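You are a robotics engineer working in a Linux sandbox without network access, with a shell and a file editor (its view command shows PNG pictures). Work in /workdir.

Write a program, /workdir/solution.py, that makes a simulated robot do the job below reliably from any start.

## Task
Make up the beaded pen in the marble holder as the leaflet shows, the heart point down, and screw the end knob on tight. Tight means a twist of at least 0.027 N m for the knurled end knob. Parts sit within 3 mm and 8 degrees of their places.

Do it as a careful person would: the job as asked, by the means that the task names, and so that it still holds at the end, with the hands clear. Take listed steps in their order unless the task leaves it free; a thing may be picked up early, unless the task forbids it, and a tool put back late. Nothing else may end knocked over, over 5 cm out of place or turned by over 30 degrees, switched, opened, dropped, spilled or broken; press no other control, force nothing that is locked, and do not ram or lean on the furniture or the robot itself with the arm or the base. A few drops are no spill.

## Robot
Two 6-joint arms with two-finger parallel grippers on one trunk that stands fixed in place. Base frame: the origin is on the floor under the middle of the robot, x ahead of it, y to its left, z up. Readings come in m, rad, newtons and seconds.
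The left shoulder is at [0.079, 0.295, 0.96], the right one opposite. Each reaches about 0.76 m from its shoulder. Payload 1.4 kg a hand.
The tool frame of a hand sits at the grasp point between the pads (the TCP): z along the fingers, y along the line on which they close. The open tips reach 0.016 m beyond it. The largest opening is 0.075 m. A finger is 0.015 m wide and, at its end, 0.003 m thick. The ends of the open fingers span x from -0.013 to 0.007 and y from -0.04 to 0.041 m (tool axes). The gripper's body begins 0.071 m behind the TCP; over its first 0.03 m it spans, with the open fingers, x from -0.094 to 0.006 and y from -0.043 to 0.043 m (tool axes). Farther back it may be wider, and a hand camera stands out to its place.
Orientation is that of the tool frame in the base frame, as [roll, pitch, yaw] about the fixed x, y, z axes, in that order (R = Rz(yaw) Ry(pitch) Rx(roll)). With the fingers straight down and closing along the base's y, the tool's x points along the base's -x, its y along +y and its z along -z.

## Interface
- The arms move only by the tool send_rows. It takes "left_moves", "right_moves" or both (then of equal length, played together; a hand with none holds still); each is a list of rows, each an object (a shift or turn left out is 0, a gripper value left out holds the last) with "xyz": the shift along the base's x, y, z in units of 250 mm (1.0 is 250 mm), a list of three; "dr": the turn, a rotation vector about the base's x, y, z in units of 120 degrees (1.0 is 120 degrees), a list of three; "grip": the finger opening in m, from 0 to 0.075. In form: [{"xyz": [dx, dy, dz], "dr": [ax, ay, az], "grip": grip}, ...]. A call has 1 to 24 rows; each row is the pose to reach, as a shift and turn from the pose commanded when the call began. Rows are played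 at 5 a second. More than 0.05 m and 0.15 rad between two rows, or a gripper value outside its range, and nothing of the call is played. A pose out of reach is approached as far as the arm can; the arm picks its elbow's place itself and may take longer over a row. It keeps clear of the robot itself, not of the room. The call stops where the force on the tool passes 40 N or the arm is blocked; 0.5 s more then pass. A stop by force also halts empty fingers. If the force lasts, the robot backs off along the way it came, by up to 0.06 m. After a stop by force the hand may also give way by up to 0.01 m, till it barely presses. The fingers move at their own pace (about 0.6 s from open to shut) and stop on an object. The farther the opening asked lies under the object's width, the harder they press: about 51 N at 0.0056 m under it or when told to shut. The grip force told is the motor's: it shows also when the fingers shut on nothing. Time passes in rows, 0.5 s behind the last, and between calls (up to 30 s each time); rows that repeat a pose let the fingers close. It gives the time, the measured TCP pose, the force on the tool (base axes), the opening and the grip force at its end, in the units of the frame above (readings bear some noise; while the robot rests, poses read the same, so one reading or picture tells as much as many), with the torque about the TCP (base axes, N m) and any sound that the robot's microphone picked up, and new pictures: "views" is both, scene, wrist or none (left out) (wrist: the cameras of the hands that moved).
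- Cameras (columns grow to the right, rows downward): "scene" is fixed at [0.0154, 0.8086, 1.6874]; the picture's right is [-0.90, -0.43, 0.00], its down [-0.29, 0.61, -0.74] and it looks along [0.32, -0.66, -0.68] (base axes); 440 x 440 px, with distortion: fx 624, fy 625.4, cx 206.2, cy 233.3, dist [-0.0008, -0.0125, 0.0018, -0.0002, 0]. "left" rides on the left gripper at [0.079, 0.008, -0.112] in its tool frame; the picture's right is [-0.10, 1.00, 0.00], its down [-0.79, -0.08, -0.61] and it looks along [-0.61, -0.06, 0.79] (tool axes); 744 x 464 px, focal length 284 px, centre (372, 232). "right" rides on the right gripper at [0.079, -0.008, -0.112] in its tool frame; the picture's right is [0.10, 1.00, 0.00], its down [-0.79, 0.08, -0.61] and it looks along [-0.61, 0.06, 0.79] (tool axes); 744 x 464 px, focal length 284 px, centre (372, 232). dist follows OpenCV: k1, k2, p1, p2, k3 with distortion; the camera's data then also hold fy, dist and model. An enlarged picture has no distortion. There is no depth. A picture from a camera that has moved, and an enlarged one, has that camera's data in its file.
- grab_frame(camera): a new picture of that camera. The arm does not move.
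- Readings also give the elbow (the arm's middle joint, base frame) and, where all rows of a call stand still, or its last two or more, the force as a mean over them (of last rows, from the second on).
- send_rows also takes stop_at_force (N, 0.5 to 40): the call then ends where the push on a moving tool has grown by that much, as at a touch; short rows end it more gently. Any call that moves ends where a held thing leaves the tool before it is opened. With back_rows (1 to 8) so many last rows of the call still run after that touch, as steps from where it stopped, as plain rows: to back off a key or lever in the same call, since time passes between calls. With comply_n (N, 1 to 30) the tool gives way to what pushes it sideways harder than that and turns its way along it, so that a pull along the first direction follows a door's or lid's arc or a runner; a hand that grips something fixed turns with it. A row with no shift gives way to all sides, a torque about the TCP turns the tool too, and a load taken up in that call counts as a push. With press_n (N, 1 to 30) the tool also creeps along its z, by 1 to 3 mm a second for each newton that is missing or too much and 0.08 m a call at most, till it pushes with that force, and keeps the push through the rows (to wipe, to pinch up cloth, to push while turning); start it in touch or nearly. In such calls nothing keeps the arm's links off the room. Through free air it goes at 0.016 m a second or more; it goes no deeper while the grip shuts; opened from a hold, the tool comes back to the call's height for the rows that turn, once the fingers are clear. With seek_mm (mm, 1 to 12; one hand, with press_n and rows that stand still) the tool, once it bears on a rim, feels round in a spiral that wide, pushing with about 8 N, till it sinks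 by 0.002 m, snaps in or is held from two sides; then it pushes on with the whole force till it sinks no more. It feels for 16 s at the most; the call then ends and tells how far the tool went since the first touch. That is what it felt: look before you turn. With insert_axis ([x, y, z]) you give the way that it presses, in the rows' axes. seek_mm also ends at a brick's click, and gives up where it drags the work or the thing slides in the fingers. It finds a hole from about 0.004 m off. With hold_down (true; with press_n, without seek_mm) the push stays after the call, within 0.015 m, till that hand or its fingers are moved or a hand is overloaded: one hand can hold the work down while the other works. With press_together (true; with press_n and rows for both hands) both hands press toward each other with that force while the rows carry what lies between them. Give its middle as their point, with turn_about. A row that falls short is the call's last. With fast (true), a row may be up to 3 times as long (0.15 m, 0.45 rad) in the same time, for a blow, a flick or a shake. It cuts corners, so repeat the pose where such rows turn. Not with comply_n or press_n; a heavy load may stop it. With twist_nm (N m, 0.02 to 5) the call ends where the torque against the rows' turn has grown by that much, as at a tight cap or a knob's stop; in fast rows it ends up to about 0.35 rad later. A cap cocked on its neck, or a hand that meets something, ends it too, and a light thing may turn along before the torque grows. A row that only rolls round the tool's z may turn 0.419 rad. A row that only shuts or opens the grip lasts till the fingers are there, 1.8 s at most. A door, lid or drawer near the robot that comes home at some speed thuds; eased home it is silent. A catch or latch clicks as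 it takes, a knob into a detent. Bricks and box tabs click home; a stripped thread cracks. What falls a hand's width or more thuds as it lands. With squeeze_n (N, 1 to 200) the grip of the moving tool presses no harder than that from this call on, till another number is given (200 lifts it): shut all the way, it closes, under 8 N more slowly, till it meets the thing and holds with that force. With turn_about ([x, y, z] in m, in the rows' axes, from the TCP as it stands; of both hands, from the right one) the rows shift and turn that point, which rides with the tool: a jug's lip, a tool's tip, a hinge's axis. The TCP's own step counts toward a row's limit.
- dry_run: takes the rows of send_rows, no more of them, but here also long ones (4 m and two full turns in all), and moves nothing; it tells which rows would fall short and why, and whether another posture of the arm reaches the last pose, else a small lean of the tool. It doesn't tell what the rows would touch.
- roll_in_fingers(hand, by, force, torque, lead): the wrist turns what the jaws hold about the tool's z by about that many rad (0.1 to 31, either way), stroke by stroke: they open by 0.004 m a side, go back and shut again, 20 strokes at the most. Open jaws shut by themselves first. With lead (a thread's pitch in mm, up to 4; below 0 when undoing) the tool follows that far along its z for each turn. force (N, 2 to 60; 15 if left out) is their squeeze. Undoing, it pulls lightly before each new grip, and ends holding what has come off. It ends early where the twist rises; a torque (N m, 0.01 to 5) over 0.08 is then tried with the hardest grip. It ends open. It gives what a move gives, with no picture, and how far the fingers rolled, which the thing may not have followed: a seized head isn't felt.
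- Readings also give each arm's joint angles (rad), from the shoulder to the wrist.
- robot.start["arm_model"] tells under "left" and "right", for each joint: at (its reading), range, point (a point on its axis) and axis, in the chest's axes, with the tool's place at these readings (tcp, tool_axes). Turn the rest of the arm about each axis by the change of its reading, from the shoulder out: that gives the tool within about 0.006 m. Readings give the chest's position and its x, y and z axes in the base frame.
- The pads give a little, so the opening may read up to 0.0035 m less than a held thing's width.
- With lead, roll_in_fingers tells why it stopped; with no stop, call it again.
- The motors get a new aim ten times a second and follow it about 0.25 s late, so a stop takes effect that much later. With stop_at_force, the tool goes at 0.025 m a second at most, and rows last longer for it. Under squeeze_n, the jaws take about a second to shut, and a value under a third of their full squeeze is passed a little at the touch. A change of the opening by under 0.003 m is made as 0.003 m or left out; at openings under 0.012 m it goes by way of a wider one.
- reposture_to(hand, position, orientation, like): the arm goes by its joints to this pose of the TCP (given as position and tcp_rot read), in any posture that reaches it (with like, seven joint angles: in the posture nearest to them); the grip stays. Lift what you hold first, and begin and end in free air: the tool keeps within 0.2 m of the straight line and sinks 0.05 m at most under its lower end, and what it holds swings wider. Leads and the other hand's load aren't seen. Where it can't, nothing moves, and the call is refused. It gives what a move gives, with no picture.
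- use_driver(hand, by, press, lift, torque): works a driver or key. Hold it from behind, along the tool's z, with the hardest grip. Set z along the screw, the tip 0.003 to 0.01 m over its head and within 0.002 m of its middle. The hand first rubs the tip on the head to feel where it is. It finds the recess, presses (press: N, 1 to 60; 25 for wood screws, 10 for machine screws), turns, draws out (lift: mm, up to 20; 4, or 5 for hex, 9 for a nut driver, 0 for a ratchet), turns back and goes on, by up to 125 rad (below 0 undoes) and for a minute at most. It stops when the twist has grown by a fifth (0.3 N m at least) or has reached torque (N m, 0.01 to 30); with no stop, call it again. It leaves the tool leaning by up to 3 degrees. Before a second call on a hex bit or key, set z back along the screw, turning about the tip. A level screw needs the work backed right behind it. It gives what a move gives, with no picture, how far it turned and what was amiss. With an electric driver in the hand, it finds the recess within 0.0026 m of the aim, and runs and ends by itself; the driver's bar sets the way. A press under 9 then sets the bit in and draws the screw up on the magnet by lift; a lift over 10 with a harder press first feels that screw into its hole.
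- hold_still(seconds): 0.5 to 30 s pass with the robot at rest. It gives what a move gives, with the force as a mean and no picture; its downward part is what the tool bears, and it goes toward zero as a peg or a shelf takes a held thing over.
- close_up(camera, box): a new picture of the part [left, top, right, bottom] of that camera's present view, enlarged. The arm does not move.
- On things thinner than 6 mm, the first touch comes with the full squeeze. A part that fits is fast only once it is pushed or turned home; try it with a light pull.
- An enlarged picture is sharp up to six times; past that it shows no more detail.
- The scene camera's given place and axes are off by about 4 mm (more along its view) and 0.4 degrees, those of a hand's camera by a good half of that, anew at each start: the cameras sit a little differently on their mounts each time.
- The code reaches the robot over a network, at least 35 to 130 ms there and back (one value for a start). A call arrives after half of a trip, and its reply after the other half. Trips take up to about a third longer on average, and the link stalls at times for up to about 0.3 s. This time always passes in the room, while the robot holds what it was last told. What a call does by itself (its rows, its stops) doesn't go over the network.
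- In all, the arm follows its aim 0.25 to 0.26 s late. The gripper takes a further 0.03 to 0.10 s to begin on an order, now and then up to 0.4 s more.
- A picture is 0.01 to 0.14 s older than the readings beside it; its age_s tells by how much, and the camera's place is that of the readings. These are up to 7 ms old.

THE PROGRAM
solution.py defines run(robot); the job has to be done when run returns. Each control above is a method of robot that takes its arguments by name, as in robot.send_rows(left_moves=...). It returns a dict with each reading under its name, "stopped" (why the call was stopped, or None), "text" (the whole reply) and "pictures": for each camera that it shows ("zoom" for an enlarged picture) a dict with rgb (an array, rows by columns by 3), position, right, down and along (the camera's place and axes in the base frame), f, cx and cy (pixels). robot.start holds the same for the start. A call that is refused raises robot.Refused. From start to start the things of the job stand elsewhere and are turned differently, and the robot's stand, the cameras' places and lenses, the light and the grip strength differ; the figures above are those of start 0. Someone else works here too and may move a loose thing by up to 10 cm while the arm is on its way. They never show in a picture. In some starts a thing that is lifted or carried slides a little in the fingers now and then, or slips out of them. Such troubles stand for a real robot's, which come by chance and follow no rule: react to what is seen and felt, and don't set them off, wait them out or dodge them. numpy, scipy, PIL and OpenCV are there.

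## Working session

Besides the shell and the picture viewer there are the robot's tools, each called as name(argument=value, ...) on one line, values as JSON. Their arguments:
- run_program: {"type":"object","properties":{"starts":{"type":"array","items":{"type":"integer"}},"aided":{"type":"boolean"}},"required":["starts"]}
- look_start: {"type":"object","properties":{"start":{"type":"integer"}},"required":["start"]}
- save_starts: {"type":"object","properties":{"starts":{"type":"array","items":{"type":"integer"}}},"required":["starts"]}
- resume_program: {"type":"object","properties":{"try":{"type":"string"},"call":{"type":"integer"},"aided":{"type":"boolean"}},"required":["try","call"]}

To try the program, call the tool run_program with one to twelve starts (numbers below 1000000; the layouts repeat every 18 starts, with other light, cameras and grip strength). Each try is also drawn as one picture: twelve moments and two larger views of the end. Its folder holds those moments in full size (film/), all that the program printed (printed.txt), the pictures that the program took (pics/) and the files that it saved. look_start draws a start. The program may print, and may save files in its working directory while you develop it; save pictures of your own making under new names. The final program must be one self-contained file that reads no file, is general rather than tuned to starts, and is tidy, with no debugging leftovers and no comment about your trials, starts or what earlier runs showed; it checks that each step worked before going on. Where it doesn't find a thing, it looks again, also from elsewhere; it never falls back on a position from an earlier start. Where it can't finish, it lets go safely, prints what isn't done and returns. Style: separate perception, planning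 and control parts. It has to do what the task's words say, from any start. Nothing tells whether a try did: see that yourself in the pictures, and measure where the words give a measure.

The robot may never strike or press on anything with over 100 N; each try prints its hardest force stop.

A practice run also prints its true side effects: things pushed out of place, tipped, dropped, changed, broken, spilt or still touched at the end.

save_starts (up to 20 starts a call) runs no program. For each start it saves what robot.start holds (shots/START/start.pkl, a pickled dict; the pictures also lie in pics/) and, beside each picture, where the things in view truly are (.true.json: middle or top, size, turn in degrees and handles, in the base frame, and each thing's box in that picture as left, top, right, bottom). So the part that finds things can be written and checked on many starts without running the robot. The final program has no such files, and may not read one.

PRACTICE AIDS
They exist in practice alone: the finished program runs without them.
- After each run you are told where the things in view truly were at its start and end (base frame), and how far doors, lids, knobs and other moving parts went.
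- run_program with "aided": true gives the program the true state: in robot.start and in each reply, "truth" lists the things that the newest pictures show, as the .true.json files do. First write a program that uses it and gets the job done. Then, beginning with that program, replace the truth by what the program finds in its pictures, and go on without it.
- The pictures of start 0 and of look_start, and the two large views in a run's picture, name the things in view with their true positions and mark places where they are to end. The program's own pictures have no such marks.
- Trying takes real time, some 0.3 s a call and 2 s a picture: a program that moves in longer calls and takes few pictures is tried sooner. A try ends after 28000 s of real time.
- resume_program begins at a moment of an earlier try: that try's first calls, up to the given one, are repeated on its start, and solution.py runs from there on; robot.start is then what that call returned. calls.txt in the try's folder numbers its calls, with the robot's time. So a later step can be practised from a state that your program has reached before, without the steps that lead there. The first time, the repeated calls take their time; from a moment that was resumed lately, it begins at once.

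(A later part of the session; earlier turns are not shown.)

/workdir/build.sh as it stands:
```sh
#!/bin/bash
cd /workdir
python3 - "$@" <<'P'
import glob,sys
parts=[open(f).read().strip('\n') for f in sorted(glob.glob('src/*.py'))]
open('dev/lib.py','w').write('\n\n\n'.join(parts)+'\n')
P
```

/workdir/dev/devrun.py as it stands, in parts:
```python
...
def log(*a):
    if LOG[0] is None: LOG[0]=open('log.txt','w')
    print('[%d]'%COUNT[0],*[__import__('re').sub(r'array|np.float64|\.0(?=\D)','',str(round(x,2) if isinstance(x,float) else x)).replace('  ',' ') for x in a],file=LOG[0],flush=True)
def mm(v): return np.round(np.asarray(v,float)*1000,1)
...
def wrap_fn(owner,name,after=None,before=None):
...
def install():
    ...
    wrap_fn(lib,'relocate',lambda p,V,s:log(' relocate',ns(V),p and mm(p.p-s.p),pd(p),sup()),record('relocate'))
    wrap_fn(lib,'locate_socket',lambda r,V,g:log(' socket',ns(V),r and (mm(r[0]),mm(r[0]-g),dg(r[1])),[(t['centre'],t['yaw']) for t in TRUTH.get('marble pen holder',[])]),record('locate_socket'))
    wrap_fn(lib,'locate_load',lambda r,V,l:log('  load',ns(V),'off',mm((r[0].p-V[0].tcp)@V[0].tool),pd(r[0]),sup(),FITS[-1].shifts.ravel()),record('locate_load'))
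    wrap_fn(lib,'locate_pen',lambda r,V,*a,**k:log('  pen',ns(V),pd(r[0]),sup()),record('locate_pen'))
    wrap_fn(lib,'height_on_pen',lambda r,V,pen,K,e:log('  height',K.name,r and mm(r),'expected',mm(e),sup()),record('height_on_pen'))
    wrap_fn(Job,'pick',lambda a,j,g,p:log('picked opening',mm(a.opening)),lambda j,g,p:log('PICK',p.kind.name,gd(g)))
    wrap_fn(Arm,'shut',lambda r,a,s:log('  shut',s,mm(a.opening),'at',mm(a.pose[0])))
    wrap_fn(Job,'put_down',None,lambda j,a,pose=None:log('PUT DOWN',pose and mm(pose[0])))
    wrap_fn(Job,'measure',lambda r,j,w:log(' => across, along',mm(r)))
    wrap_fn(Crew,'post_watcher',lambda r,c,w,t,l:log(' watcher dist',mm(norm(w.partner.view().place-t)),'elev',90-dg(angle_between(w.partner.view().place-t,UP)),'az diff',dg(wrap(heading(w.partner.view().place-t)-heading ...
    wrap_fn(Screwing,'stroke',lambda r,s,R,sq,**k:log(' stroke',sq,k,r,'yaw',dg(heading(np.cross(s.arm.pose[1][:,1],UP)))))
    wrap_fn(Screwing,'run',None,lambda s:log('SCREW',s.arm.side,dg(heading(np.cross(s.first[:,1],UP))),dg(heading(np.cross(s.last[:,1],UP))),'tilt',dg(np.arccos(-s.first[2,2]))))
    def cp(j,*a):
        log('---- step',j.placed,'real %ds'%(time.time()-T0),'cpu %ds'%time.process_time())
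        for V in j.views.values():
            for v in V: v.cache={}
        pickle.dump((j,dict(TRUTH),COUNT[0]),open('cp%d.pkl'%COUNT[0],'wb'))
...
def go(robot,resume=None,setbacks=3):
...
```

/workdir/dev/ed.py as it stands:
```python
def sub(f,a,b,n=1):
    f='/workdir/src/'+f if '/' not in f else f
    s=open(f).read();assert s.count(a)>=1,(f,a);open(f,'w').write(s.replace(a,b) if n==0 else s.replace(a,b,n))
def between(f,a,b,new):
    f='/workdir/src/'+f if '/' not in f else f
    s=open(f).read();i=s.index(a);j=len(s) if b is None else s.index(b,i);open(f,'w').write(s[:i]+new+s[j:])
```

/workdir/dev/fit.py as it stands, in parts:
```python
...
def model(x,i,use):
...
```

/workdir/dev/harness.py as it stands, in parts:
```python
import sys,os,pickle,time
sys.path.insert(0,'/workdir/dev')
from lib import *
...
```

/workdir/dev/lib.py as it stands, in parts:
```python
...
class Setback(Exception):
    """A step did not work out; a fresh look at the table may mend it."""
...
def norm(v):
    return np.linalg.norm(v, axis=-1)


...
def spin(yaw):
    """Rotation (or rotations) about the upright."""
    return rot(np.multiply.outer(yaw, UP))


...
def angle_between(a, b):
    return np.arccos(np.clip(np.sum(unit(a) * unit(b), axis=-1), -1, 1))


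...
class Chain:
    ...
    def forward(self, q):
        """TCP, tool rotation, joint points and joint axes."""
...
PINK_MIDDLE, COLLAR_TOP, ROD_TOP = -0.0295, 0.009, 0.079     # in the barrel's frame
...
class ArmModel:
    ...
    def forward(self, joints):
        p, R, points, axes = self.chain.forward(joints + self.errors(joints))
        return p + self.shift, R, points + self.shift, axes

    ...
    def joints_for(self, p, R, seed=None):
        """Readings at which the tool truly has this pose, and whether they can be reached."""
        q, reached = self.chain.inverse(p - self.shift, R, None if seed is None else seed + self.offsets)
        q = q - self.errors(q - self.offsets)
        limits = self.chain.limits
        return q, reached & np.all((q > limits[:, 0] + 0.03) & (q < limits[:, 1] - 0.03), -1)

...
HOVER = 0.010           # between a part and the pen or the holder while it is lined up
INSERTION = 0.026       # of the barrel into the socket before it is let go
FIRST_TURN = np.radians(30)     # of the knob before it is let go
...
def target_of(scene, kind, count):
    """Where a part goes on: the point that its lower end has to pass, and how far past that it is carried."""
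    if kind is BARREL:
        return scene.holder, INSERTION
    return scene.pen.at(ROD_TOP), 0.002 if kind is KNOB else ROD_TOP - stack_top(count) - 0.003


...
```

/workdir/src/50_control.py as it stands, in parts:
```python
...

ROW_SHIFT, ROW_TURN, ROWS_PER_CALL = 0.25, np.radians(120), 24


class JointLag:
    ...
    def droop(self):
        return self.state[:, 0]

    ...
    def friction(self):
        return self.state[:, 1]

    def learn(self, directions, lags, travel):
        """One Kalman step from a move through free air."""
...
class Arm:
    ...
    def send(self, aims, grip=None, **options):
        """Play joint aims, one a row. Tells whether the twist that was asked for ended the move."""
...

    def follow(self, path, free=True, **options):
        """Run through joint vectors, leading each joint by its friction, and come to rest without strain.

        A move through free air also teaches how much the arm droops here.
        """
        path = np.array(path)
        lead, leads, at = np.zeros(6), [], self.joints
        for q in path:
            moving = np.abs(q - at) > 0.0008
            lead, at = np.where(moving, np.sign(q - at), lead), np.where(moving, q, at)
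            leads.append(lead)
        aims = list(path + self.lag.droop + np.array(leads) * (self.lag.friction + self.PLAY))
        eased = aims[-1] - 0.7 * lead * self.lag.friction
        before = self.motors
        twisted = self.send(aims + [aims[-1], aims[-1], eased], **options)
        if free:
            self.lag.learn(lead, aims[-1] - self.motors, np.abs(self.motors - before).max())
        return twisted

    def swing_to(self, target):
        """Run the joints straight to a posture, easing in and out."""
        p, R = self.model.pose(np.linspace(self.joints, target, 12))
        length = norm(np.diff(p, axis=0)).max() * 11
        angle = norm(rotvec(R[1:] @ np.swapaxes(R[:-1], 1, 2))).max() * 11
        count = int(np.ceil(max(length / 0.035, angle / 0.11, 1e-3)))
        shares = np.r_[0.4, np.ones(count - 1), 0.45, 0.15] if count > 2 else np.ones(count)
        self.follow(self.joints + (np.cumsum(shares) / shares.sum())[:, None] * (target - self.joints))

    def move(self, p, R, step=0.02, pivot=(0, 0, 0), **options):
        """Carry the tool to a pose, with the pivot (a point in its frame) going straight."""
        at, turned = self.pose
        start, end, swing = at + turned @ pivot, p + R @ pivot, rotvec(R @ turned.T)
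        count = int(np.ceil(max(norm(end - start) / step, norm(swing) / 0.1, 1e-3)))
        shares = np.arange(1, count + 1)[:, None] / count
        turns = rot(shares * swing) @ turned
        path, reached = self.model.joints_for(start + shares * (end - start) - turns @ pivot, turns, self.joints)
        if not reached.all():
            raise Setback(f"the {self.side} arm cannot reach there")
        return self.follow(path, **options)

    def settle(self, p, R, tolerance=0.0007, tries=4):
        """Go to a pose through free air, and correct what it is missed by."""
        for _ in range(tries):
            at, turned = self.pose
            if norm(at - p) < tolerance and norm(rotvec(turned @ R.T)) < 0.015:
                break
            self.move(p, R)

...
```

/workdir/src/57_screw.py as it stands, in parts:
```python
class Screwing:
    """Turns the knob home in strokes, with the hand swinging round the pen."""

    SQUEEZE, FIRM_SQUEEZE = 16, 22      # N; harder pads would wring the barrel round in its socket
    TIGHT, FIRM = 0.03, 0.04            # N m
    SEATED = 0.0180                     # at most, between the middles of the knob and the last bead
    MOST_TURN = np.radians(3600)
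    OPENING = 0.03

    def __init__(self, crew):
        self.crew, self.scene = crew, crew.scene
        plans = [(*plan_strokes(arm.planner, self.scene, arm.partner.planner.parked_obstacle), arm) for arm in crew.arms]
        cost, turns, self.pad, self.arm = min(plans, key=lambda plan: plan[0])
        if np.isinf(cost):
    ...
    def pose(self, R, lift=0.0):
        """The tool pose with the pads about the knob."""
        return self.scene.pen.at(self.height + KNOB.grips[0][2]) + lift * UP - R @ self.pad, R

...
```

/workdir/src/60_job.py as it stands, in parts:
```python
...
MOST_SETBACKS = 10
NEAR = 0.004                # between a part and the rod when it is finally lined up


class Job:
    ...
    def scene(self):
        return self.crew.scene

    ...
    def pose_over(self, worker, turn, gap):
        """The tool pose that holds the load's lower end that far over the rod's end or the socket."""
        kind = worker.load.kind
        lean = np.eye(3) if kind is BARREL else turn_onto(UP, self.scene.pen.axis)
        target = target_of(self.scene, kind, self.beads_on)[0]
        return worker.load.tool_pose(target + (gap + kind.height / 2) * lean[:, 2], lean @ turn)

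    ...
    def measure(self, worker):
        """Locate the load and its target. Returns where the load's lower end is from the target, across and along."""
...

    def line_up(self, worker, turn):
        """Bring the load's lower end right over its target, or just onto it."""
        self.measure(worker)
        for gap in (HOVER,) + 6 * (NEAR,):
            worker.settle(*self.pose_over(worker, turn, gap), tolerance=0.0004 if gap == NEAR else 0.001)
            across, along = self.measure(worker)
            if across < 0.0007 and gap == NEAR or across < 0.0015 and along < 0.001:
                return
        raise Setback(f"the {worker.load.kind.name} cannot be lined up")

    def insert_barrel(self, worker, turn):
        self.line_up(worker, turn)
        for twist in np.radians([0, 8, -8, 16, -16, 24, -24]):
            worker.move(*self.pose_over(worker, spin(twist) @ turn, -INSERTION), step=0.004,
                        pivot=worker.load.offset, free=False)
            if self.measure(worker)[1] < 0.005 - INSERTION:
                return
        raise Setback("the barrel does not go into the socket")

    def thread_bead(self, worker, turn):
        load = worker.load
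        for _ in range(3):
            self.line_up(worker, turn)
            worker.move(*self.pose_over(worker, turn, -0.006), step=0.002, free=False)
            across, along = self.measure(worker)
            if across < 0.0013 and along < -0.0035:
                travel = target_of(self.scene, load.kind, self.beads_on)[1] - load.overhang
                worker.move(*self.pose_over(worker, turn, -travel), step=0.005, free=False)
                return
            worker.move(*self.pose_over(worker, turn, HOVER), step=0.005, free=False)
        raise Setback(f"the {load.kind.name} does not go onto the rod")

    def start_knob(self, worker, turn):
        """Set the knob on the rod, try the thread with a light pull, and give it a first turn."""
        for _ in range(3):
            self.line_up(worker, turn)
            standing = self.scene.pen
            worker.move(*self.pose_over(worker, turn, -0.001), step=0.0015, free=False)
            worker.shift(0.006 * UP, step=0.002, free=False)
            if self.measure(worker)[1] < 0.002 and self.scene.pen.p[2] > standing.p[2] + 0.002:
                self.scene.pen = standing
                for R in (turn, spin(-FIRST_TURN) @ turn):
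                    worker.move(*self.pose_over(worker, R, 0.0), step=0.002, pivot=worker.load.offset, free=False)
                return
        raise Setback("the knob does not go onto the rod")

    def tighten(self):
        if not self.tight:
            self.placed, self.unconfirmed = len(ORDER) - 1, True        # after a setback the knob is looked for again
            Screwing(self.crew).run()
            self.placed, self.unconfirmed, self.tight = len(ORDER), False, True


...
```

```bash
cd /workdir; cat > /tmp/e.py <<'E'
import sys;sys.path.insert(0,'/workdir/dev')
from ed import *
sub('50_control.py','''ROW_SHIFT, ROW_TURN, ROWS_PER_CALL = 0.25, np.radians(120), 24
''','''ROW_SHIFT, ROW_TURN, ROWS_PER_CALL = 0.25, np.radians(120), 24
SHOULDER, WRIST = 1, [3, 4]     # the joint that lifts the whole arm, and the two that bend the wrist
''')
between('50_control.py','    def follow(','    def swing_to(','''    def follow(self, path, free=True, **options):
        """Run through joint vectors, leading each joint by its friction, and come to rest gently and without strain.

        A move through free air also teaches how much the arm droops here.
        """
        lead, aims, at = np.zeros(6), [self.aim], self.joints
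        for q in path:
            moving = np.abs(q - at) > 0.0008
            lead, at = np.where(moving, np.sign(q - at), lead), np.where(moving, q, at)
            aims.append(np.where(lead, q + self.lag.droop + lead * (self.lag.friction + self.PLAY), self.aim))
        last, before = aims[-1], self.motors
        creep = last - np.outer(0.6 ** np.arange(6), np.clip(last - aims[-2], -0.012, 0.012)) * 0.6
        twisted = self.send([*aims[1:-1], *creep, last, last - 0.7 * lead * self.lag.friction], **options)
        if free:
            self.lag.learn(lead, last - self.motors, np.abs(self.motors - before).max())
        return twisted

    def trim(self, target):
        """Bend the wrist finely to a posture's angles. Its aims swing ever less, which leaves it amid its friction."""
        aims = np.tile(self.aim, (ROWS_PER_CALL, 1))
        swings = np.r_[np.repeat(np.linspace(1.9, 0.7, 11) * (-1) ** np.arange(11), 2), 0, 0]
        aims[:, WRIST] = (target + self.lag.droop + np.outer(swings, np.maximum(self.lag.friction, 0.006)))[:, WRIST]
        self.send(aims)
        self.joints[WRIST] = self.motors[WRIST]
        self.lag.droop[WRIST] += 0.3 * (target - self.motors)[WRIST]

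    def slopes(self, point, joints=None):
        """How each joint shifts a point that rides with the tool."""
        _, _, points, axes = self.model.forward(self.joints if joints is None else joints)
        return np.cross(axes, point - points)

    def raised(self, joints, by):
        """The posture with the tool higher by that much, through the shoulder alone."""
        return joints + np.eye(6)[SHOULDER] * by / self.slopes(self.model.pose(joints)[0], joints)[SHOULDER, 2]

    def landing(self, point, target):
        """By how much a point of the tool would miss the target if the shoulder sank, and a wrist that would mend it."""
        slopes, joints = self.slopes(point), self.joints.copy()
        miss = norm(point + slopes[SHOULDER] * (target - point)[2] / slopes[SHOULDER, 2] - target)
        joints[WRIST] += np.linalg.solve(slopes[WRIST + [SHOULDER]].T, target - point)[:2]
        return miss, joints

    def dip(self, by):
        """Lower the tool slowly by the shoulder alone, so that the other joints' friction plays no part."""
        self.follow(np.linspace(self.joints, self.raised(self.joints, -by), 2 + int(abs(by) / 0.002))[1:], free=False)

''')
between('60_job.py','    def line_up(','    def tighten(','''    def insert_barrel(self, worker, turn):
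        self.measure(worker)
        for _ in range(5):
            worker.settle(*self.pose_over(worker, turn, HOVER), tolerance=0.0012, tries=2)
            if self.measure(worker)[0] < 0.002:
                break
        else:
            raise Setback("the barrel cannot be lined up")
        for twist in np.radians([0, 8, -8, 16, -16, 24, -24]):
            worker.move(*self.pose_over(worker, spin(twist) @ turn, -INSERTION), step=0.004,
                        pivot=worker.load.offset, free=False)
            if self.measure(worker)[1] < 0.005 - INSERTION:
                return
        raise Setback("the barrel does not go into the socket")

    def set_on_rod(self, worker, turn, depth):
        """Line the load up over the rod, and lower it till its lower end is that far past the rod's."""
        load, along = worker.load, self.measure(worker)[1]
        for attempt in range(12):
            part, pen = load.part(*worker.pose), self.scene.pen
            miss, joints = worker.landing(part.at(-load.kind.height / 2), pen.at(ROD_TOP))
            askew = angle_between(part.axis, pen.axis) > np.radians(3.5) or norm(joints - worker.joints) > 0.025
            if askew or not 0.5 * HOVER < along < 1.7 * HOVER:
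                joints, reached = worker.model.joints_for(*self.pose_over(worker, turn, 0.0), worker.joints)
                if not reached:
                    break
                worker.swing_to(worker.raised(joints, HOVER))
            elif miss > 0.0005 + 0.00005 * attempt:
                worker.trim(joints)
            else:
                worker.dip(along + depth)
                return
            along = self.measure(worker)[1]
        raise Setback(f"the {load.kind.name} cannot be lined up")

    def thread_bead(self, worker, turn):
        load = worker.load
        for _ in range(4):
            self.set_on_rod(worker, turn, 0.005)
            across, along = self.measure(worker)
            if across < 0.0013 and along > -0.0025:
                worker.dip(0.003)
                across, along = self.measure(worker)
            if across < 0.0013 and along < -0.0025:
                travel = target_of(self.scene, load.kind, self.beads_on)[1] - load.overhang
                worker.move(*self.pose_over(worker, turn, -travel), step=0.005, free=False)
                return
            worker.dip(along - HOVER)
        raise Setback(f"the {load.kind.name} does not go onto the rod")

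    def start_knob(self, worker, turn):
        """Set the knob on the rod and give it a first turn. Once the thread holds, a light pull lifts the pen."""
        for _ in range(4):
            self.set_on_rod(worker, turn, 0.003)
            standing, turned = self.scene.pen, spin(-FIRST_TURN) @ turn
            try:
                worker.move(*self.pose_over(worker, turned, -0.002), pivot=worker.load.offset, free=False)
                worker.dip(-0.010)
                holds = self.measure(worker)[1] < 0.002 and self.scene.pen.p[2] > standing.p[2] + 0.003
            except Setback:
                holds = worker.load is not None         # lifting it further might draw the pen out of the holder
                if not holds:
                    raise
            if holds:
                self.scene.pen = standing
                worker.move(*self.pose_over(worker, turned, -0.001), step=0.003, free=False)
                return
        raise Setback("the knob does not go onto the rod")

''')
sub('60_job.py','''NEAR = 0.004                # between a part and the rod when it is finally lined up
''','')
sub('57_screw.py','SEATED = 0.0180 ','SEATED = 0.0175 ')
sub('/workdir/dev/devrun.py',"    wrap_fn(Job,'measure',","""    wrap_fn(Arm,'landing',lambda r,a,p,t:log('  landing miss',mm(r[0]),'wrist',mm((r[1]-a.joints)[WRIST])))
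    wrap_fn(Arm,'trim',lambda r,a,t:log('  trimmed, left',mm((t-a.joints)[WRIST]),'others',mm(a.motors-a._b[0])))
    wrap_fn(Arm,'dip',lambda r,a,by:log('  dip',mm(by),'went',mm(a.model.pose(a._b[1])[0][2]-a.pose[0][2]),mm(a.motors-a._b[0])))
    wrap_fn(Job,'measure',""")
E
python3 /tmp/e.py; ./build.sh; cat > solution.py <<'E'
import sys
sys.path.insert(0,'/workdir/dev')
import devrun
def run(robot):
    devrun.go(robot)
E
cp solution.py dev/sol_dev.py; cd dev; python3 -c "import devrun"
```

```text
(no output)
```

```bash
cd /workdir; python3 - <<'E'
import sys;sys.path.insert(0,'/workdir/dev')
from ed import *
sub('60_job.py',"if askew or not 0.5","if not attempt or askew or not 0.5")
E
./build.sh
```

```text
(no output)
```

run_program(starts=[0,1,2,4], aided=true)

```text
start 0: the program ran to its end; ended at 831 s after 379 calls; force stops 0; side effects: bp knob is still touched; picture: runs/029_start0/film.png
truly, at the start (base frame, m): marble pen holder middle [0.407, 0.258, 0.762], turned -4.0 degrees; pen barrel middle [0.511, 0.178, 0.761], turned 104.0 degrees; purple bead middle [0.482, -0.14, 0.757], turned 15.0 degrees; gold spacer middle [0.397, -0.054, 0.744], turned -7.0 degrees; heart bead middle [0.437, 0.041, 0.75], turned -147.0 degrees; gold spacer middle [0.579, 0.079, 0.744], turned -62.0 degrees; green bead middle [0.388, -0.091, 0.747], turned -125.0 degrees; knurled end knob middle [0.427, 0.181, 0.748], turned -3.0 degrees; pen rest middle [0.504, 0.207, 0.75], turned -76.0 degrees; purple washi roll middle [0.454, -0.572, 0.767], turned 0.0 degrees; green washi roll middle [0.454, -0.627, 0.767], turned 0.0 degrees; roll rest middle [0.455, -0.6, 0.745], turned -90.0 degrees; washi dispenser middle [0.488, -0.27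, 0.78], turned -90.0 degrees; pink washi roll middle [0.544, -0.573, 0.767], turned 0.0 degrees; roll rest middle [0.545, -0.6, 0.745], turned -90.0 degrees; bead board middle [0.479, -0.089, 0.748], turned -89.0 degrees
truly, at the end (base frame, m): marble pen holder middle [0.407, 0.258, 0.762], turned -4.0 degrees; pen barrel middle [0.211, 0.399, 0.901], turned 9.0 degrees; purple bead middle [0.215, 0.399, 0.917], turned 50.0 degrees; gold spacer middle [0.397, -0.054, 0.744], turned -7.0 degrees; heart bead middle [0.437, 0.041, 0.75], turned -147.0 degrees; gold spacer middle [0.582, 0.078, 0.744], turned -67.0 degrees; green bead middle [0.388, -0.091, 0.747], turned -125.0 degrees; knurled end knob middle [0.235, 0.4, 0.984], turned -28.0 degrees; purple washi roll middle [0.454, -0.572, 0.767], turned 0.0 degrees; washi dispenser middle [0.488, -0.27, 0.78], turned -90.0 degrees; roll rest middle [0.455, -0.6, 0.745], turned -90.0 degrees; green washi roll middle [0.454, -0.627, 0.767], turned 0.0 degrees; pen rest middle [0.504, 0.207, 0.75], turned -76.0 degrees; pink washi roll middle [0.544, -0.573, 0.767], turned 0.0 degrees
Setback: the fingers have not got the gold spacer properly
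Setback: the fingers have not got the gold spacer properly
Setback: the pen is not where it stood
Setback: the left arm finds no way to its work
Not done: the gold spacer is not in place; the heart bead is not in place; the gold spacer is not in place; the green bead is not in place; the end knob is not in place; the knob is not tight

start 1: the program ran to its end; ended at 882 s after 358 calls; force stops 0; side effects: none; picture: runs/029_start1/film.png
truly, at the start (base frame, m): marble pen holder middle [0.517, 0.097, 0.762], turned 15.0 degrees; pen barrel middle [0.489, 0.246, 0.761], turned 102.0 degrees; purple bead middle [0.566, -0.082, 0.747], turned -27.0 degrees; gold spacer middle [0.376, -0.008, 0.744], turned 122.0 degrees; heart bead middle [0.391, 0.266, 0.75], turned -131.0 degrees; gold spacer middle [0.581, -0.122, 0.744], turned -163.0 degrees; green bead middle [0.415, 0.162, 0.747], turned 51.0 degrees; knurled end knob middle [0.596, 0.056, 0.748], turned 157.0 degrees; green washi roll middle [0.454, -0.578, 0.767], turned 0.0 degrees; roll rest middle [0.455, -0.55, 0.745], turned -90.0 degrees; pen rest middle [0.483, 0.275, 0.75], turned -78.0 degrees; pink washi roll middle [0.544, -0.523, 0.767], turned 0.0 degrees; washi dispenser middle [0.487, -0.22, 0.78], turned -90.0 degrees; roll rest middle [0.545, -0.55, 0.745], turned -90.0 degrees; wooden spindle middle [0.499, -0.669, 0.76], turned 0.0 degrees; spindle rest middle [0.5, -0.675, 0.745], turned -90.0 degrees
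truly, at the end (base frame, m): marble pen holder middle [0.517, 0.097, 0.762], turned 15.0 degrees; pen barrel middle [0.515, 0.098, 0.827], turned -45.0 degrees; purple bead middle [0.515, 0.098, 0.843], turned 17.0 degrees; gold spacer middle [0.514, 0.098, 0.854], turned 134.0 degrees; heart bead middle [0.418, 0.038, 0.75], turned -130.0 degrees; gold spacer middle [0.581, -0.122, 0.744], turned -163.0 degrees; green bead middle [0.415, 0.162, 0.747], turned 51.0 degrees; knurled end knob middle [0.596, 0.056, 0.748], turned 157.0 degrees; purple washi roll middle [0.454, -0.523, 0.767], turned 0.0 degrees; green washi roll middle [0.454, -0.578, 0.767], turned 0.0 degrees; roll rest middle [0.455, -0.55, 0.745], turned -90.0 degrees; pen rest middle [0.483, 0.275, 0.75], turned -78.0 degrees; washi dispenser middle [0.487, -0.22, 0.78], turned -90.0 degrees; pink washi roll middle [0.544, -0.523, 0.767], turned 0.0 degrees; roll rest middle [0.545, -0.55, 0.745], turned -90.0 degrees; wooden spindle middle [0.499, -0.669, 0.76], turned 0.0 degrees
Setback: the fingers have not got the gold spacer properly
Setback: the heart bead does not show between the fingers
Setback: the heart bead does not show between the fingers
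Not done: the heart bead is not in place; the gold spacer is not in place; the green bead is not in place; the end knob is not in place; the knob is not tight

start 2: the program ran to its end; ended at 537 s after 207 calls; force stops 0; side effects: bp purple on the floor; picture: runs/029_start2/film.png
truly, at the start (base frame, m): marble pen holder middle [0.602, 0.073, 0.762], turned 9.0 degrees; pen barrel middle [0.571, 0.233, 0.761], turned 120.0 degrees; purple bead middle [0.443, -0.11, 0.747], turned -104.0 degrees; gold spacer middle [0.65, 0.193, 0.744], turned -88.0 degrees; heart bead middle [0.437, 0.06, 0.75], turned 12.0 degrees; gold spacer middle [0.529, -0.005, 0.744], turned 156.0 degrees; green bead middle [0.521, 0.045, 0.747], turned -62.0 degrees; knurled end knob middle [0.488, 0.111, 0.748], turned 98.0 degrees; pen rest middle [0.556, 0.258, 0.75], turned -60.0 degrees; bead board middle [0.535, -0.11, 0.748], turned -90.0 degrees; washi dispenser middle [0.537, -0.27, 0.78], turned -90.0 degrees; leaflet middle [0.754, 0.04, 0.883], turned -90.0 degrees
truly, at the end (base frame, m): marble pen holder middle [0.602, 0.073, 0.762], turned 9.0 degrees; pen barrel middle [0.601, 0.073, 0.827], turned -51.0 degrees; gold spacer middle [0.65, 0.193, 0.744], turned -88.0 degrees; heart bead middle [0.437, 0.06, 0.75], turned 12.0 degrees; gold spacer middle [0.529, -0.005, 0.744], turned 156.0 degrees; green bead middle [0.521, 0.045, 0.747], turned -62.0 degrees; knurled end knob middle [0.488, 0.111, 0.748], turned 98.0 degrees; purple washi roll middle [0.504, -0.573, 0.767], turned 0.0 degrees; washi dispenser middle [0.537, -0.27, 0.78], turned -90.0 degrees; roll rest middle [0.505, -0.6, 0.745], turned -90.0 degrees; green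 washi roll middle [0.504, -0.628, 0.767], turned 0.0 degrees; pen rest middle [0.556, 0.258, 0.75], turned -60.0 degrees
Setback: the purple bead has slipped out of the fingers
Setback: the purple bead is not to be seen
Setback: the purple bead is not to be seen
Not done: the purple bead is not in place; the gold spacer is not in place; the heart bead is not in place; the gold spacer is not in place; the green bead is not in place; the end knob is not in place; the knob is not tight

start 4: the program ran to its end; ended at 920 s after 372 calls; force stops 0; side effects: none; picture: runs/029_start4/film.png
truly, at the start (base frame, m): marble pen holder middle [0.41, 0.158, 0.762], turned -180.0 degrees; pen barrel middle [0.56, 0.12, 0.761], turned 82.0 degrees; purple bead middle [0.461, -0.018, 0.747], turned -145.0 degrees; gold spacer middle [0.457, -0.122, 0.754], turned 150.0 degrees; heart bead middle [0.386, -0.187, 0.75], turned 38.0 degrees; gold spacer middle [0.566, -0.204, 0.744], turned 33.0 degrees; green bead middle [0.504, 0.004, 0.747], turned -23.0 degrees; knurled end knob middle [0.551, 0.003, 0.748], turned -42.0 degrees; bead board middle [0.483, -0.137, 0.748], turned -90.0 degrees; washi dispenser middle [0.487, -0.32, 0.78], turned -90.0 degrees; pen rest middle [0.564, 0.149, 0.75], turned -98.0 degrees; leaflet middle [0.685, 0.027, 0.883], turned -91.0 degrees
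truly, at the end (base frame, m): marble pen holder middle [0.41, 0.158, 0.762], turned -180.0 degrees; pen barrel middle [0.409, 0.159, 0.827], turned 1.0 degrees; purple bead middle [0.408, 0.159, 0.843], turned -126.0 degrees; gold spacer middle [0.409, 0.158, 0.854], turned -148.0 degrees; heart bead middle [0.408, 0.159, 0.869], turned 50.0 degrees; gold spacer middle [0.572, -0.204, 0.744], turned 56.0 degrees; green bead middle [0.504, 0.004, 0.747], turned -23.0 degrees; knurled end knob middle [0.551, 0.003, 0.748], turned -42.0 degrees; washi dispenser middle [0.487, -0.32, 0.78], turned -90.0 degrees; purple washi roll middle [0.454, -0.623, 0.767], turned 0.0 degrees; roll rest middle [0.455, -0.65, 0.745], turned -90.0 degrees; green washi roll middle [0.454, -0.678, 0.767], turned 0.0 degrees; bead board middle [0.483, -0.137, 0.748], turned -90.0 degrees
Setback: the gold spacer is not where it lay
Setback: the fingers have not got the gold spacer properly
Setback: the fingers have not got the gold spacer properly
Not done: the gold spacer is not in place; the green bead is not in place; the end knob is not in place; the knob is not tight
```

```bash
cd /workdir; grep -v "^\[[0-9]*\]  pen\|socket" runs/029_start0/log.txt | cut -c1-190 | head -150
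```

```text
[40] calib 0.21
[40] scene table 738.0 holder [410. 260. 782.] pen False walls 1 blocks 9 [('pen', 504, 210, 760), ('pen', 450, -276, 760), ('pur', 486, -138, 755), ('gre', 392, -88, 745), ('hea', 438, 42, 
[50] identify [47, 50] end knob [428. 182. 745.] -> end knob [431.1 183.9 746.1] ax[0. 0.] yaw0 T-off [ 4.1 2.9 -1.9] yaw -3 tilt 0 [0.8, 0.99]
[50] ---- step 0 real 100s cpu 29s
[54] identify [52, 54] pen barrel [504. 210. 760.] -> pen barrel [513.8 183.1 760.9] axlying -75/0 yaw-75 T-off [ 2.8 5.1 -0.1] yaw 104 tilt 90 [0.71, 0.59]
[54] PICK pen barrel l yaw -75 tilt-24 lean 29 hold 65 w10 o22 gz-1.6 c1.35
[59]  relocate [52, 54, 59] [-0.2 -2.7 -2.5] pen barrel [513.5 180.4 758.4] axlying -76/0 yaw43 T-off [ 2.5 2.4 -2.6] yaw 104 tilt 90 [0.76, 0.64, 0.52]
[68]  shut 25 9.6 at [501.6 205.3 768.3]
[69] picked opening 9.6
[69] ---- step 0 real 117s cpu 31s
[74]  watcher dist 313.5 elev 10.3 az diff 96.8 worker yaw 25.4
[76]  load [75, 76] off [-33.6  0.1  0.1] pen barrel [412.1 261.1 889.6] ax[ 1.5 -0.4] yaw-4 T-off [ 4.1 1.1 -4.4] yaw -7 tilt 1 [0.84, 0.91] [ 0. -0. -9.2 12.3]
[76]  => across, along [ 4.5 35.2]
[80]  load [79, 80] off [-34.3  0.1  1.9] pen barrel [417.2 258.8 869.2] ax[-0.9 0.5] yaw-3 T-off [ 5.2 0.8 -5.8] yaw -6 tilt 2 [0.93, 0.78] [-0. -0.2 -4.2 16.1]
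[80]  => across, along [ 4. 15.1]
[84]  load [83, 84] off [-34.3  0.  2. ] pen barrel [415. 260.4 864. ] ax[ 0.1 -0.2] yaw-4 T-off [ 6.  0.4 -5. ] yaw -7 tilt 1 [0.92, 0.7] [-0. -0.1 -2.8 15.4]
[84]  => across, along [ 2.5 10.1]
[88]  load [87, 88] off [-34.3  0.  2. ] pen barrel [415.7 261.6 863. ] ax[ 0.1 -0. ] yaw-4 T-off [ 5.7 0.6 -5. ] yaw -7 tilt 1 [0.92, 0.7] [ 0. -0.1 -3.2 15.5]
[88]  => across, along [1.2 9.8]
[91]  load [90, 91] off [-32.9  0.2  2.6] pen barrel [415.2 261.8 829.1] ax[-1. -0.1] yaw-3 T-off [ 2.2 0.8 -7.9] yaw -5 tilt 6 [0.38, 0.1] [ 0.1 -0.1 1.5 0.4]
[91]  => across, along [ 1.5 -24.1]
[96] ---- step 1 real 150s cpu 36s
[104] identify [100, 104] purple bead [ 486. -138. 755.] -> purple bead [ 485.2 -136.6 755. ] ax[0. 0.] yaw0 T-off [ 3.2 3.4 -2. ] yaw 15 tilt 0 [1, 0.89]
[104] PICK purple bead l yaw -30 tilt 35 lean 0 hold 35 w16 o28 gz12.7 c0.18
[111]  relocate [100, 104, 111] [ 1.7 -0.5 -0.1] purple bead [ 486.9 -137.  754.9] ax[ 0. -0.] yaw0 T-off [ 4.9 3. -2.1] yaw 15 tilt 0 [1, 0.89, 0.97]
[118]  shut 1 14.7 at [ 482.7 -134.2 765.9]
[119] picked opening 14.7
[119] ---- step 1 real 174s cpu 39s
[123]  watcher dist 307.8 elev 7.7 az diff 70.0 worker yaw -9.9
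[125]  load [124, 125] off [ 1.5 0.3 12.8] purple bead [419.5 260.9 937.1] ax[2.5 0.4] yaw20 T-off [ 4.5 1.9 -2.9] yaw 36 tilt 4 [1, 0.17] [ 0.1 -0.1 -1.3 4.1]
[125]  => across, along [ 1.9 25.9]
[125]  landing miss 1.1 wrist [2.6 4.7]
[128]  load [127, 128] off [ 1.1 0.3 13.4] purple bead [419.1 262.6 921.2] ax[1.7 1.4] yaw20 T-off [ 5.1 1.6 -2.8] yaw 36 tilt 4 [1, 0.75] [-0. -0.1 -1.4 6.5]
[128]  => across, along [ 1.7 10.2]
[128]  landing miss 1.3 wrist [ 3.5 -5. ]
[129]  trimmed, left [-1.8 2.8] others [-2. -0.1 2.  5.8 -6. -2.5]
[131]  load [130, 131] off [ 0.9 0.3 13.8] purple bead [417.5 262.1 920. ] ax[2.2 1.7] yaw19 T-off [ 5.5 1.1 -3. ] yaw 36 tilt 5 [1, 0.83] [-0. -0.1 -0.8 7.6]
[131]  => across, along [0.4 9.3]
[131]  landing miss 1.0 wrist [-4.4 -0.8]
[132]  trimmed, left [4.4 0.1] others [ 0.2 -0.2 1.7 -8.8 -0.9 -1.5]
[134]  load [133, 134] off [ 0.8 0.3 13.8] purple bead [419.1 261.9 920.3] ax[1.7 1.7] yaw19 T-off [ 5.1 0.9 -2.7] yaw 35 tilt 5 [1, 0.83] [-0. -0.1 0.1 7.2]
[134]  => across, along [1.1 9.6]
[134]  landing miss 0.6 wrist [ 2. -1.6]
[135]  dip 14.6 went 16.2 [ 1.8 48.7 1.3 0.5 0.5 -0.5]
[137]  load [136, 137] off [ 0.9 0.3 13.7] purple bead [416.6 262.1 903.8] ax[4.5 1.5] yaw19 T-off [ 5.6 1.1 -2.2] yaw 36 tilt 6 [1, 0.92] [-0. -0.1 0.8 6.8]
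[137]  => across, along [ 0.6 -7.6]
[142]  height purple bead 15.7 expected 16.0 [0.92, 0.81]
[143] ---- step 2 real 210s cpu 42s
[151] identify [148, 151] end knob [580. 82. 740.] -> gold spacer [582.5 83.2 739.1] ax[0. 0.] yaw0 T-off [ 3.5 4.2 -4.9] yaw -62 tilt 0 [0.87, 0.97]
[151] PICK gold spacer l yaw -30 tilt 29 lean 0 hold 29 w14 o26 gz15.4 c0.21
[157]  relocate [148, 151, 157] [-0. -0.9 0.6] gold spacer [582.5 82.3 739.7] ax[-0. 0.] yaw0 T-off [ 3.5 3.3 -4.3] yaw -62 tilt 0 [0.87, 0.97, 0.94]
[166]  shut 5 0.0 at [580.5 84.5 757.2]
[166] SETBACK the fingers have not got the gold spacer properly
[200] scene table 738.0 holder [410. 260. 782.] pen True walls 1 blocks 9 [('gre', 392, -88, 745), ('hea', 438, 42, 750), ('hea', 450, -290, 760), ('end', 428, 182, 745), ('end', 582, 82, 74
[206] ---- step 2 real 277s cpu 52s
[213] identify [209, 213] end knob [428. 182. 745.] -> end knob [430.2 182.2 745.2] ax[0. 0.] yaw0 T-off [ 3.2 1.2 -2.8] yaw -3 tilt 0 [0.9, 0.97]
[217] identify [215, 217] end knob [582. 82. 740.] -> gold spacer [582.5 82.9 739.7] ax[0. 0.] yaw0 T-off [ 2.5 3.9 -4.3] yaw -66 tilt 0 [0.92, 0.85]
[217] PICK gold spacer l yaw -29 tilt 29 lean 0 hold 29 w14 o26 gz15.4 c0.21
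[223]  relocate [215, 217, 223] [-0. -0.1 0.6] gold spacer [582.5 82.8 740.3] ax[-0. 0.] yaw0 T-off [ 2.5 3.8 -3.7] yaw -66 tilt 0 [0.92, 0.84, 0.92]
[229]  shut 5 0.0 at [579.9 84.2 756.4]
[229] SETBACK the fingers have not got the gold spacer properly
[271] scene table 738.0 holder [410. 260. 782.] pen True walls 1 blocks 10 [('gre', 392, -88, 745), ('hea', 438, 42, 750), ('hea', 450, -288, 760), ('end', 428, 182, 745), ('end', 402, -52, 
[276] ---- step 2 real 352s cpu 65s
[281] identify [278, 281] end knob [428. 182. 745.] -> gold spacer [431.4 181.9 739.4] ax[0. 0.] yaw0 T-off [-150.6 103.9  -4.6] yaw -67 tilt 0 [1, 0.68]
[281] PICK gold spacer l yaw 29 tilt 29 lean 0 hold 29 w14 o26 gz15.4 c0.32
[286]  relocate [278, 281, 286] [-0.5 0.6 1.1] gold spacer [430.9 182.5 740.5] ax[-0. -0.] yaw0 T-off [-151.1 104.5  -3.5] yaw -67 tilt 0 [1, 0.68, 0.67]
[292]  shut 5 13.2 at [426.5 181.3 755.2]
[293] picked opening 13.2
[293] ---- step 2 real 372s cpu 68s
[297]  watcher dist 359.6 elev 1.1 az diff 83.5 worker yaw -10.1
[299]  load [298, 299] off [ 3.9 -0.1 17.1] gold spacer [413.7 260.3 938.7] ax[-0.3 -0. ] yaw-40 T-off [-168.3 182.3 194.7] yaw -67 tilt 0 [0.52, 0.47] [-0. -0.2 -8.1 2.9]
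[299]  => across, along [ 1.9 31.6]
[299]  landing miss 2.0 wrist [-6.1 7.3]
[302]  load [301, 302] off [ 3.7 -0.1 17.9] gold spacer [415.7 261.5 917.7] ax[-0.9 1. ] yaw-40 T-off [-166.3 183.5 173.7] yaw -67 tilt 0 [0.57, 0.42] [-0. -0.1 -6.  4.5]
[302]  => across, along [ 1.1 10.8]
[302]  landing miss 0.1 wrist [0.2 0.5]
[303]  dip 15.8 went 12.5 [ -2.3 41.4 -0.4 -13.5  0.2 -0.8]
[305]  load [304, 305] off [ 3.2 -0.1 17.9] gold spacer [417.8 262.1 905.3] ax[0.6 0.9] yaw-40 T-off [-164.2 184.1 161.3] yaw -67 tilt 0 [0.5, 0.5] [-0. -0.1 -6.1 7.1]
[305]  => across, along [ 0.3 -0.7]
[306]  dip 3.0 went 0.1 [-0.1 2. -1.8 0.1 -1.4 -0.1]
[308]  load [307, 308] off [ 3.1 -0.1 17.9] gold spacer [418.4 261.9 905.2] ax[0.7 1. ] yaw-40 T-off [-163.6 183.9 161.2] yaw -67 tilt 0 [0.5, 0.57] [-0. -0.1 -5.3 7.3]
[308]  => across, along [ 0.3 -0.6]
[309]  dip -10.6 went -8.3 [ 1.7 -33.  5.  8.8  0.2  0.3]
[311]  load [310, 311] off [ 3.1 -0.2 18.1] gold spacer [416.4 262. 913.5] ax[0.1 1. ] yaw-40 T-off [-165.6 184.  169.5] yaw -67 tilt 0 [0.54, 0.55] [-0. -0.1 -4.2 6.2]
[311]  => across, along [ 0.4 -1.5]
[311]  landing miss 0.4 wrist [-1.1 1.3]
[314]  load [313, 314] off [ 3.1 -0.2 18.2] gold spacer [416.8 263.3 922.5] ax[1.9 1.4] yaw-40 T-off [-165.2 185.3 178.5] yaw -67 tilt 0 [0.48, 0.4] [ 0. -0.1 -4.2 5.8]
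[314]  => across, along [ 0.7 -1.4]
[314]  landing miss 0.6 wrist [-2.3 1.1]
[317]  load [316, 317] off [ 2.9 -0.1 18.3] gold spacer [418.4 264.5 936.5] ax[1.1 1.7] yaw-40 T-off [-163.6 186.5 192.5] yaw -67 tilt 0 [0.56, 0.4] [ 0. -0.1 -3.9 5.1]
[317]  => across, along [0.8 9.2]
[317]  landing miss 1.1 wrist [-4.5 -1.5]
[318]  trimmed, left [-0.3 -6.4] others [ 3.2 0.4 -0.2 -4.7 6.6 1.2]
[320]  load [319, 320] off [ 2.7 -0.2 19. ] gold spacer [420.1 265. 936.5] ax[0.8 1.5] yaw-39 T-off [-161.9 187.  192.5] yaw -67 tilt 0 [0.54, 0.43] [-0. -0.2 -9.  8.9]
[320]  => across, along [ 2. -1.4]
[320]  landing miss 2.1 wrist [8.2 2.5]
[323]  load [322, 323] off [ 2.5 -0.3 19.3] gold spacer [418.7 264.4 947.1] ax[0.5 2.3] yaw-40 T-off [-163.3 186.4 203.1] yaw -67 tilt 0 [0.55, 0.45] [ 0. -0.2 -8.3 10.1]
[323]  => across, along [ 1.9 -1.2]
[323]  landing miss 2.0 wrist [7.7 2.5]
[326]  load [325, 326] off [ 2.7 -0.2 19. ] gold spacer [416.3 264.4 957.9] ax[0.3 3. ] yaw-40 T-off [-165.7 186.4 213.9] yaw -67 tilt 0 [0.54, 0.44] [ 0. -0.1 -3.3 7.9]
[326]  => across, along [ 0.2 -0.5]
[326]  landing miss 0.2 wrist [-0.4 1. ]
[329]  load [328, 329] off [ 2.7 -0.2 19. ] gold spacer [416.9 264.2 970. ] ax[0.2 3.8] yaw-39 T-off [-165.1 186.2 226. ] yaw -67 tilt 0 [0.57, 0.54] [ 0. -0.1 -3.8 6.6]
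[329]  => across, along [0.6 9.8]
[329]  landing miss 0.7 wrist [ 0. -3.7]
[330]  dip 14.8 went 15.7 [-0.8 48.3 0.1 1.9 0. -0.6]
[332]  load [331, 332] off [ 2.8 -0.2 18.9] gold spacer [416.6 264.5 954. ] ax[3.2 3.7] yaw-39 T-off [-165.4 186.5 210. ] yaw -67 tilt 0 [0.58, 0.42] [ 0. -0.1 -4.6 8.7]
[332]  => across, along [ 0.5 -1.4]
[333]  dip 3.0 went 4.3 [-1.1 10.9 2.9 -4.  0. -0.6]
[335]  load [334, 335] off [ 2.8 -0.1 18.8] gold spacer [416.6 265. 949.7] ax[3.7 3.7] yaw-39 T-off [-165.4 187.  205.7] yaw -67 tilt 0 [0.53, 0.42] [ 0.1 -0.1 -5.5 8.7]
[335]  => across, along [ 0.3 -1.4]
[336]  dip -11.4 went -10.7 [ 1.5 -34.1  0.7  0.2 -2.  1.4]
[338]  load [337, 338] off [ 2.8 -0.1 18.8] gold spacer [416.3 264.7 960.6] ax[1.9 3.9] yaw-39 T-off [-165.7 186.7 216.6] yaw -67 tilt 0 [0.56, 0.5] [ 0. -0.1 -4.7 6.9]
[338]  => across, along [0.1 0.6]
[338]  landing miss 0.1 wrist [-0.4 0.1]
[341]  load [340, 341] off [ 2.8 -0.2 18.8] gold spacer [415.6 265.3 969.7] ax[1.5 4.6] yaw-40 T-off [-166.4 187.3 225.7] yaw -67 tilt 0 [0.46, 0.67] [-0. -0.1 -4.3 6.9]
[341]  => across, along [ 0.4 -0.5]
[341]  landing miss 0.4 wrist [-1.4 1.2]
[344]  load [343, 344] off [ 2.7 -0.2 18.9] gold spacer [414.5 264.9 980.1] ax[1.3 4.9] yaw-40 T-off [-167.5 186.9 236.1] yaw -67 tilt 0 [0.57, 0.58] [ 0. -0.1 -5.  6.6]
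[344]  => across, along [0.4 0.3]
[344]  landing miss 0.4 wrist [1.4 1. ]
[347]  load [346, 347] off [ 2.6 -0.2 19.2] gold spacer [414. 265.9 990.1] ax[0.8 5.5] yaw-39 T-off [-168.  187.9 246.1] yaw -67 tilt 0 [0.54, 0.67] [ 0. -0.1 -4.2 5.8]
[347]  => across, along [ 0.4 -0.5]
[347]  landing miss 0.4 wrist [1.1 1.5]
[350]  load [349, 350] off [ 2.5 -0.2 19.3] gold spacer [ 413.1 266. 1000.6] ax[-0.  6.2] yaw-39 T-off [-168.9 188.  256.6] yaw -67 tilt 0 [0.54, 0.75] [ 0. -0.1 -3.8 4.9]
[350]  => across, along [ 0.3 -0.5]
[350]  landing miss 0.3 wrist [0.9 1.3]
[353]  load [352, 353] off [ 2.4 -0.3 19.6] gold spacer [ 412.5 266.9 1010.9] ax[-0.4 6.4] yaw-40 T-off [-169.5 188.9 266.9] yaw -67 tilt 0 [0.5, 0.67] [-0. -0.1 -4.  4.9]
[353]  => across, along [ 0.3 -0.2]
[353]  landing miss 0.3 wrist [-1. 1.]
[356]  load [355, 356] off [ 2.2 -0.3 19.7] gold spacer [ 410.8 267.4 1020.9] ax[-1.1 6.8] yaw-39 T-off [-171.2 189.4 276.9] yaw -67 tilt 0 [0.55, 0.69] [ 0. -0.1 -4.2 5.7]
[356]  => across, along [2.5 2.1]
[356]  landing miss 2.1 wrist [-7.7 -3.1]
[359]  load [358, 359] off [ 2.1 -0.2 20. ] gold spacer [ 411.2 266.7 1027.5] ax[-0.5 6.9] yaw-39 T-off [-170.8 188.7 283.5] yaw -67 tilt 0 [0.57, 0.71] [ 0.1 -0.1 -5.  5.7]
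[359]  => across, along [0.4 1.5]
[359]  landing miss 0.2 wrist [-0.4 -0.7]
[362]  load [361, 362] off [ 2. -0.2 20.1] gold spacer [ 410.6 266.7 1035.7] ax[-0.4 7.2] yaw-39 T-off [-171.4 188.7 291.7] yaw -67 tilt 0 [0.57, 0.67] [ 0. -0.1 -3.9 5.4]
[362]  => across, along [2.3 3.3]
[362]  landing miss 1.6 wrist [-5.2 -4.1]
[365]  load [364, 365] off [ 1.9 -0.2 20.1] gold spacer [ 410.6 265.9 1042.3] ax[-0.4 7.4] yaw-39 T-off [-171.4 187.9 298.3] yaw -67 tilt 0 [0.52, 0.62] [ 0.1 -0.1 -5.7 6.9]
[365]  => across, along [0.3 2.5]
[365]  landing miss 0.9 wrist [ 3.1 -0.8]
[368]  load [367, 368] off [ 1.9 -0.2 20.2] gold spacer [ 407.1 264.9 1051.5] ax[-1.1 7.8] yaw-40 T-off [-174.9 186.9 307.5] yaw -67 tilt 0 [0.55, 0.6] [ 0. -0.1 -4.8 6.4]
[368]  => across, along [0.4 2.9]
[368]  landing miss 0.6 wrist [ 1.8 -1.9]
[371]  load [370, 371] off [ 1.8 -0.2 20.3] gold spacer [ 404.5 264.4 1058.4] ax[-0.5 8.2] yaw-39 T-off [-177.5 186.4 314.4] yaw -67 tilt 0 [0.5, 0.64] [ 0.1 -0.1 -4.9 6.2]
[371]  => across, along [0.2 1.5]
[371]  landing miss 0.3 wrist [ 0.9 -1.2]
[374]  load [373, 374] off [ 1.8 -0.2 20.3] gold spacer [ 401.4 264.8 1066.6] ax[0. 8.2] yaw-39 T-off [-180.6 186.8 322.6] yaw -67 tilt 0 [0.5, 0.58] [ 0. -0.1 -5.6 7.5]
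[374] SETBACK the pen is not where it stood
```

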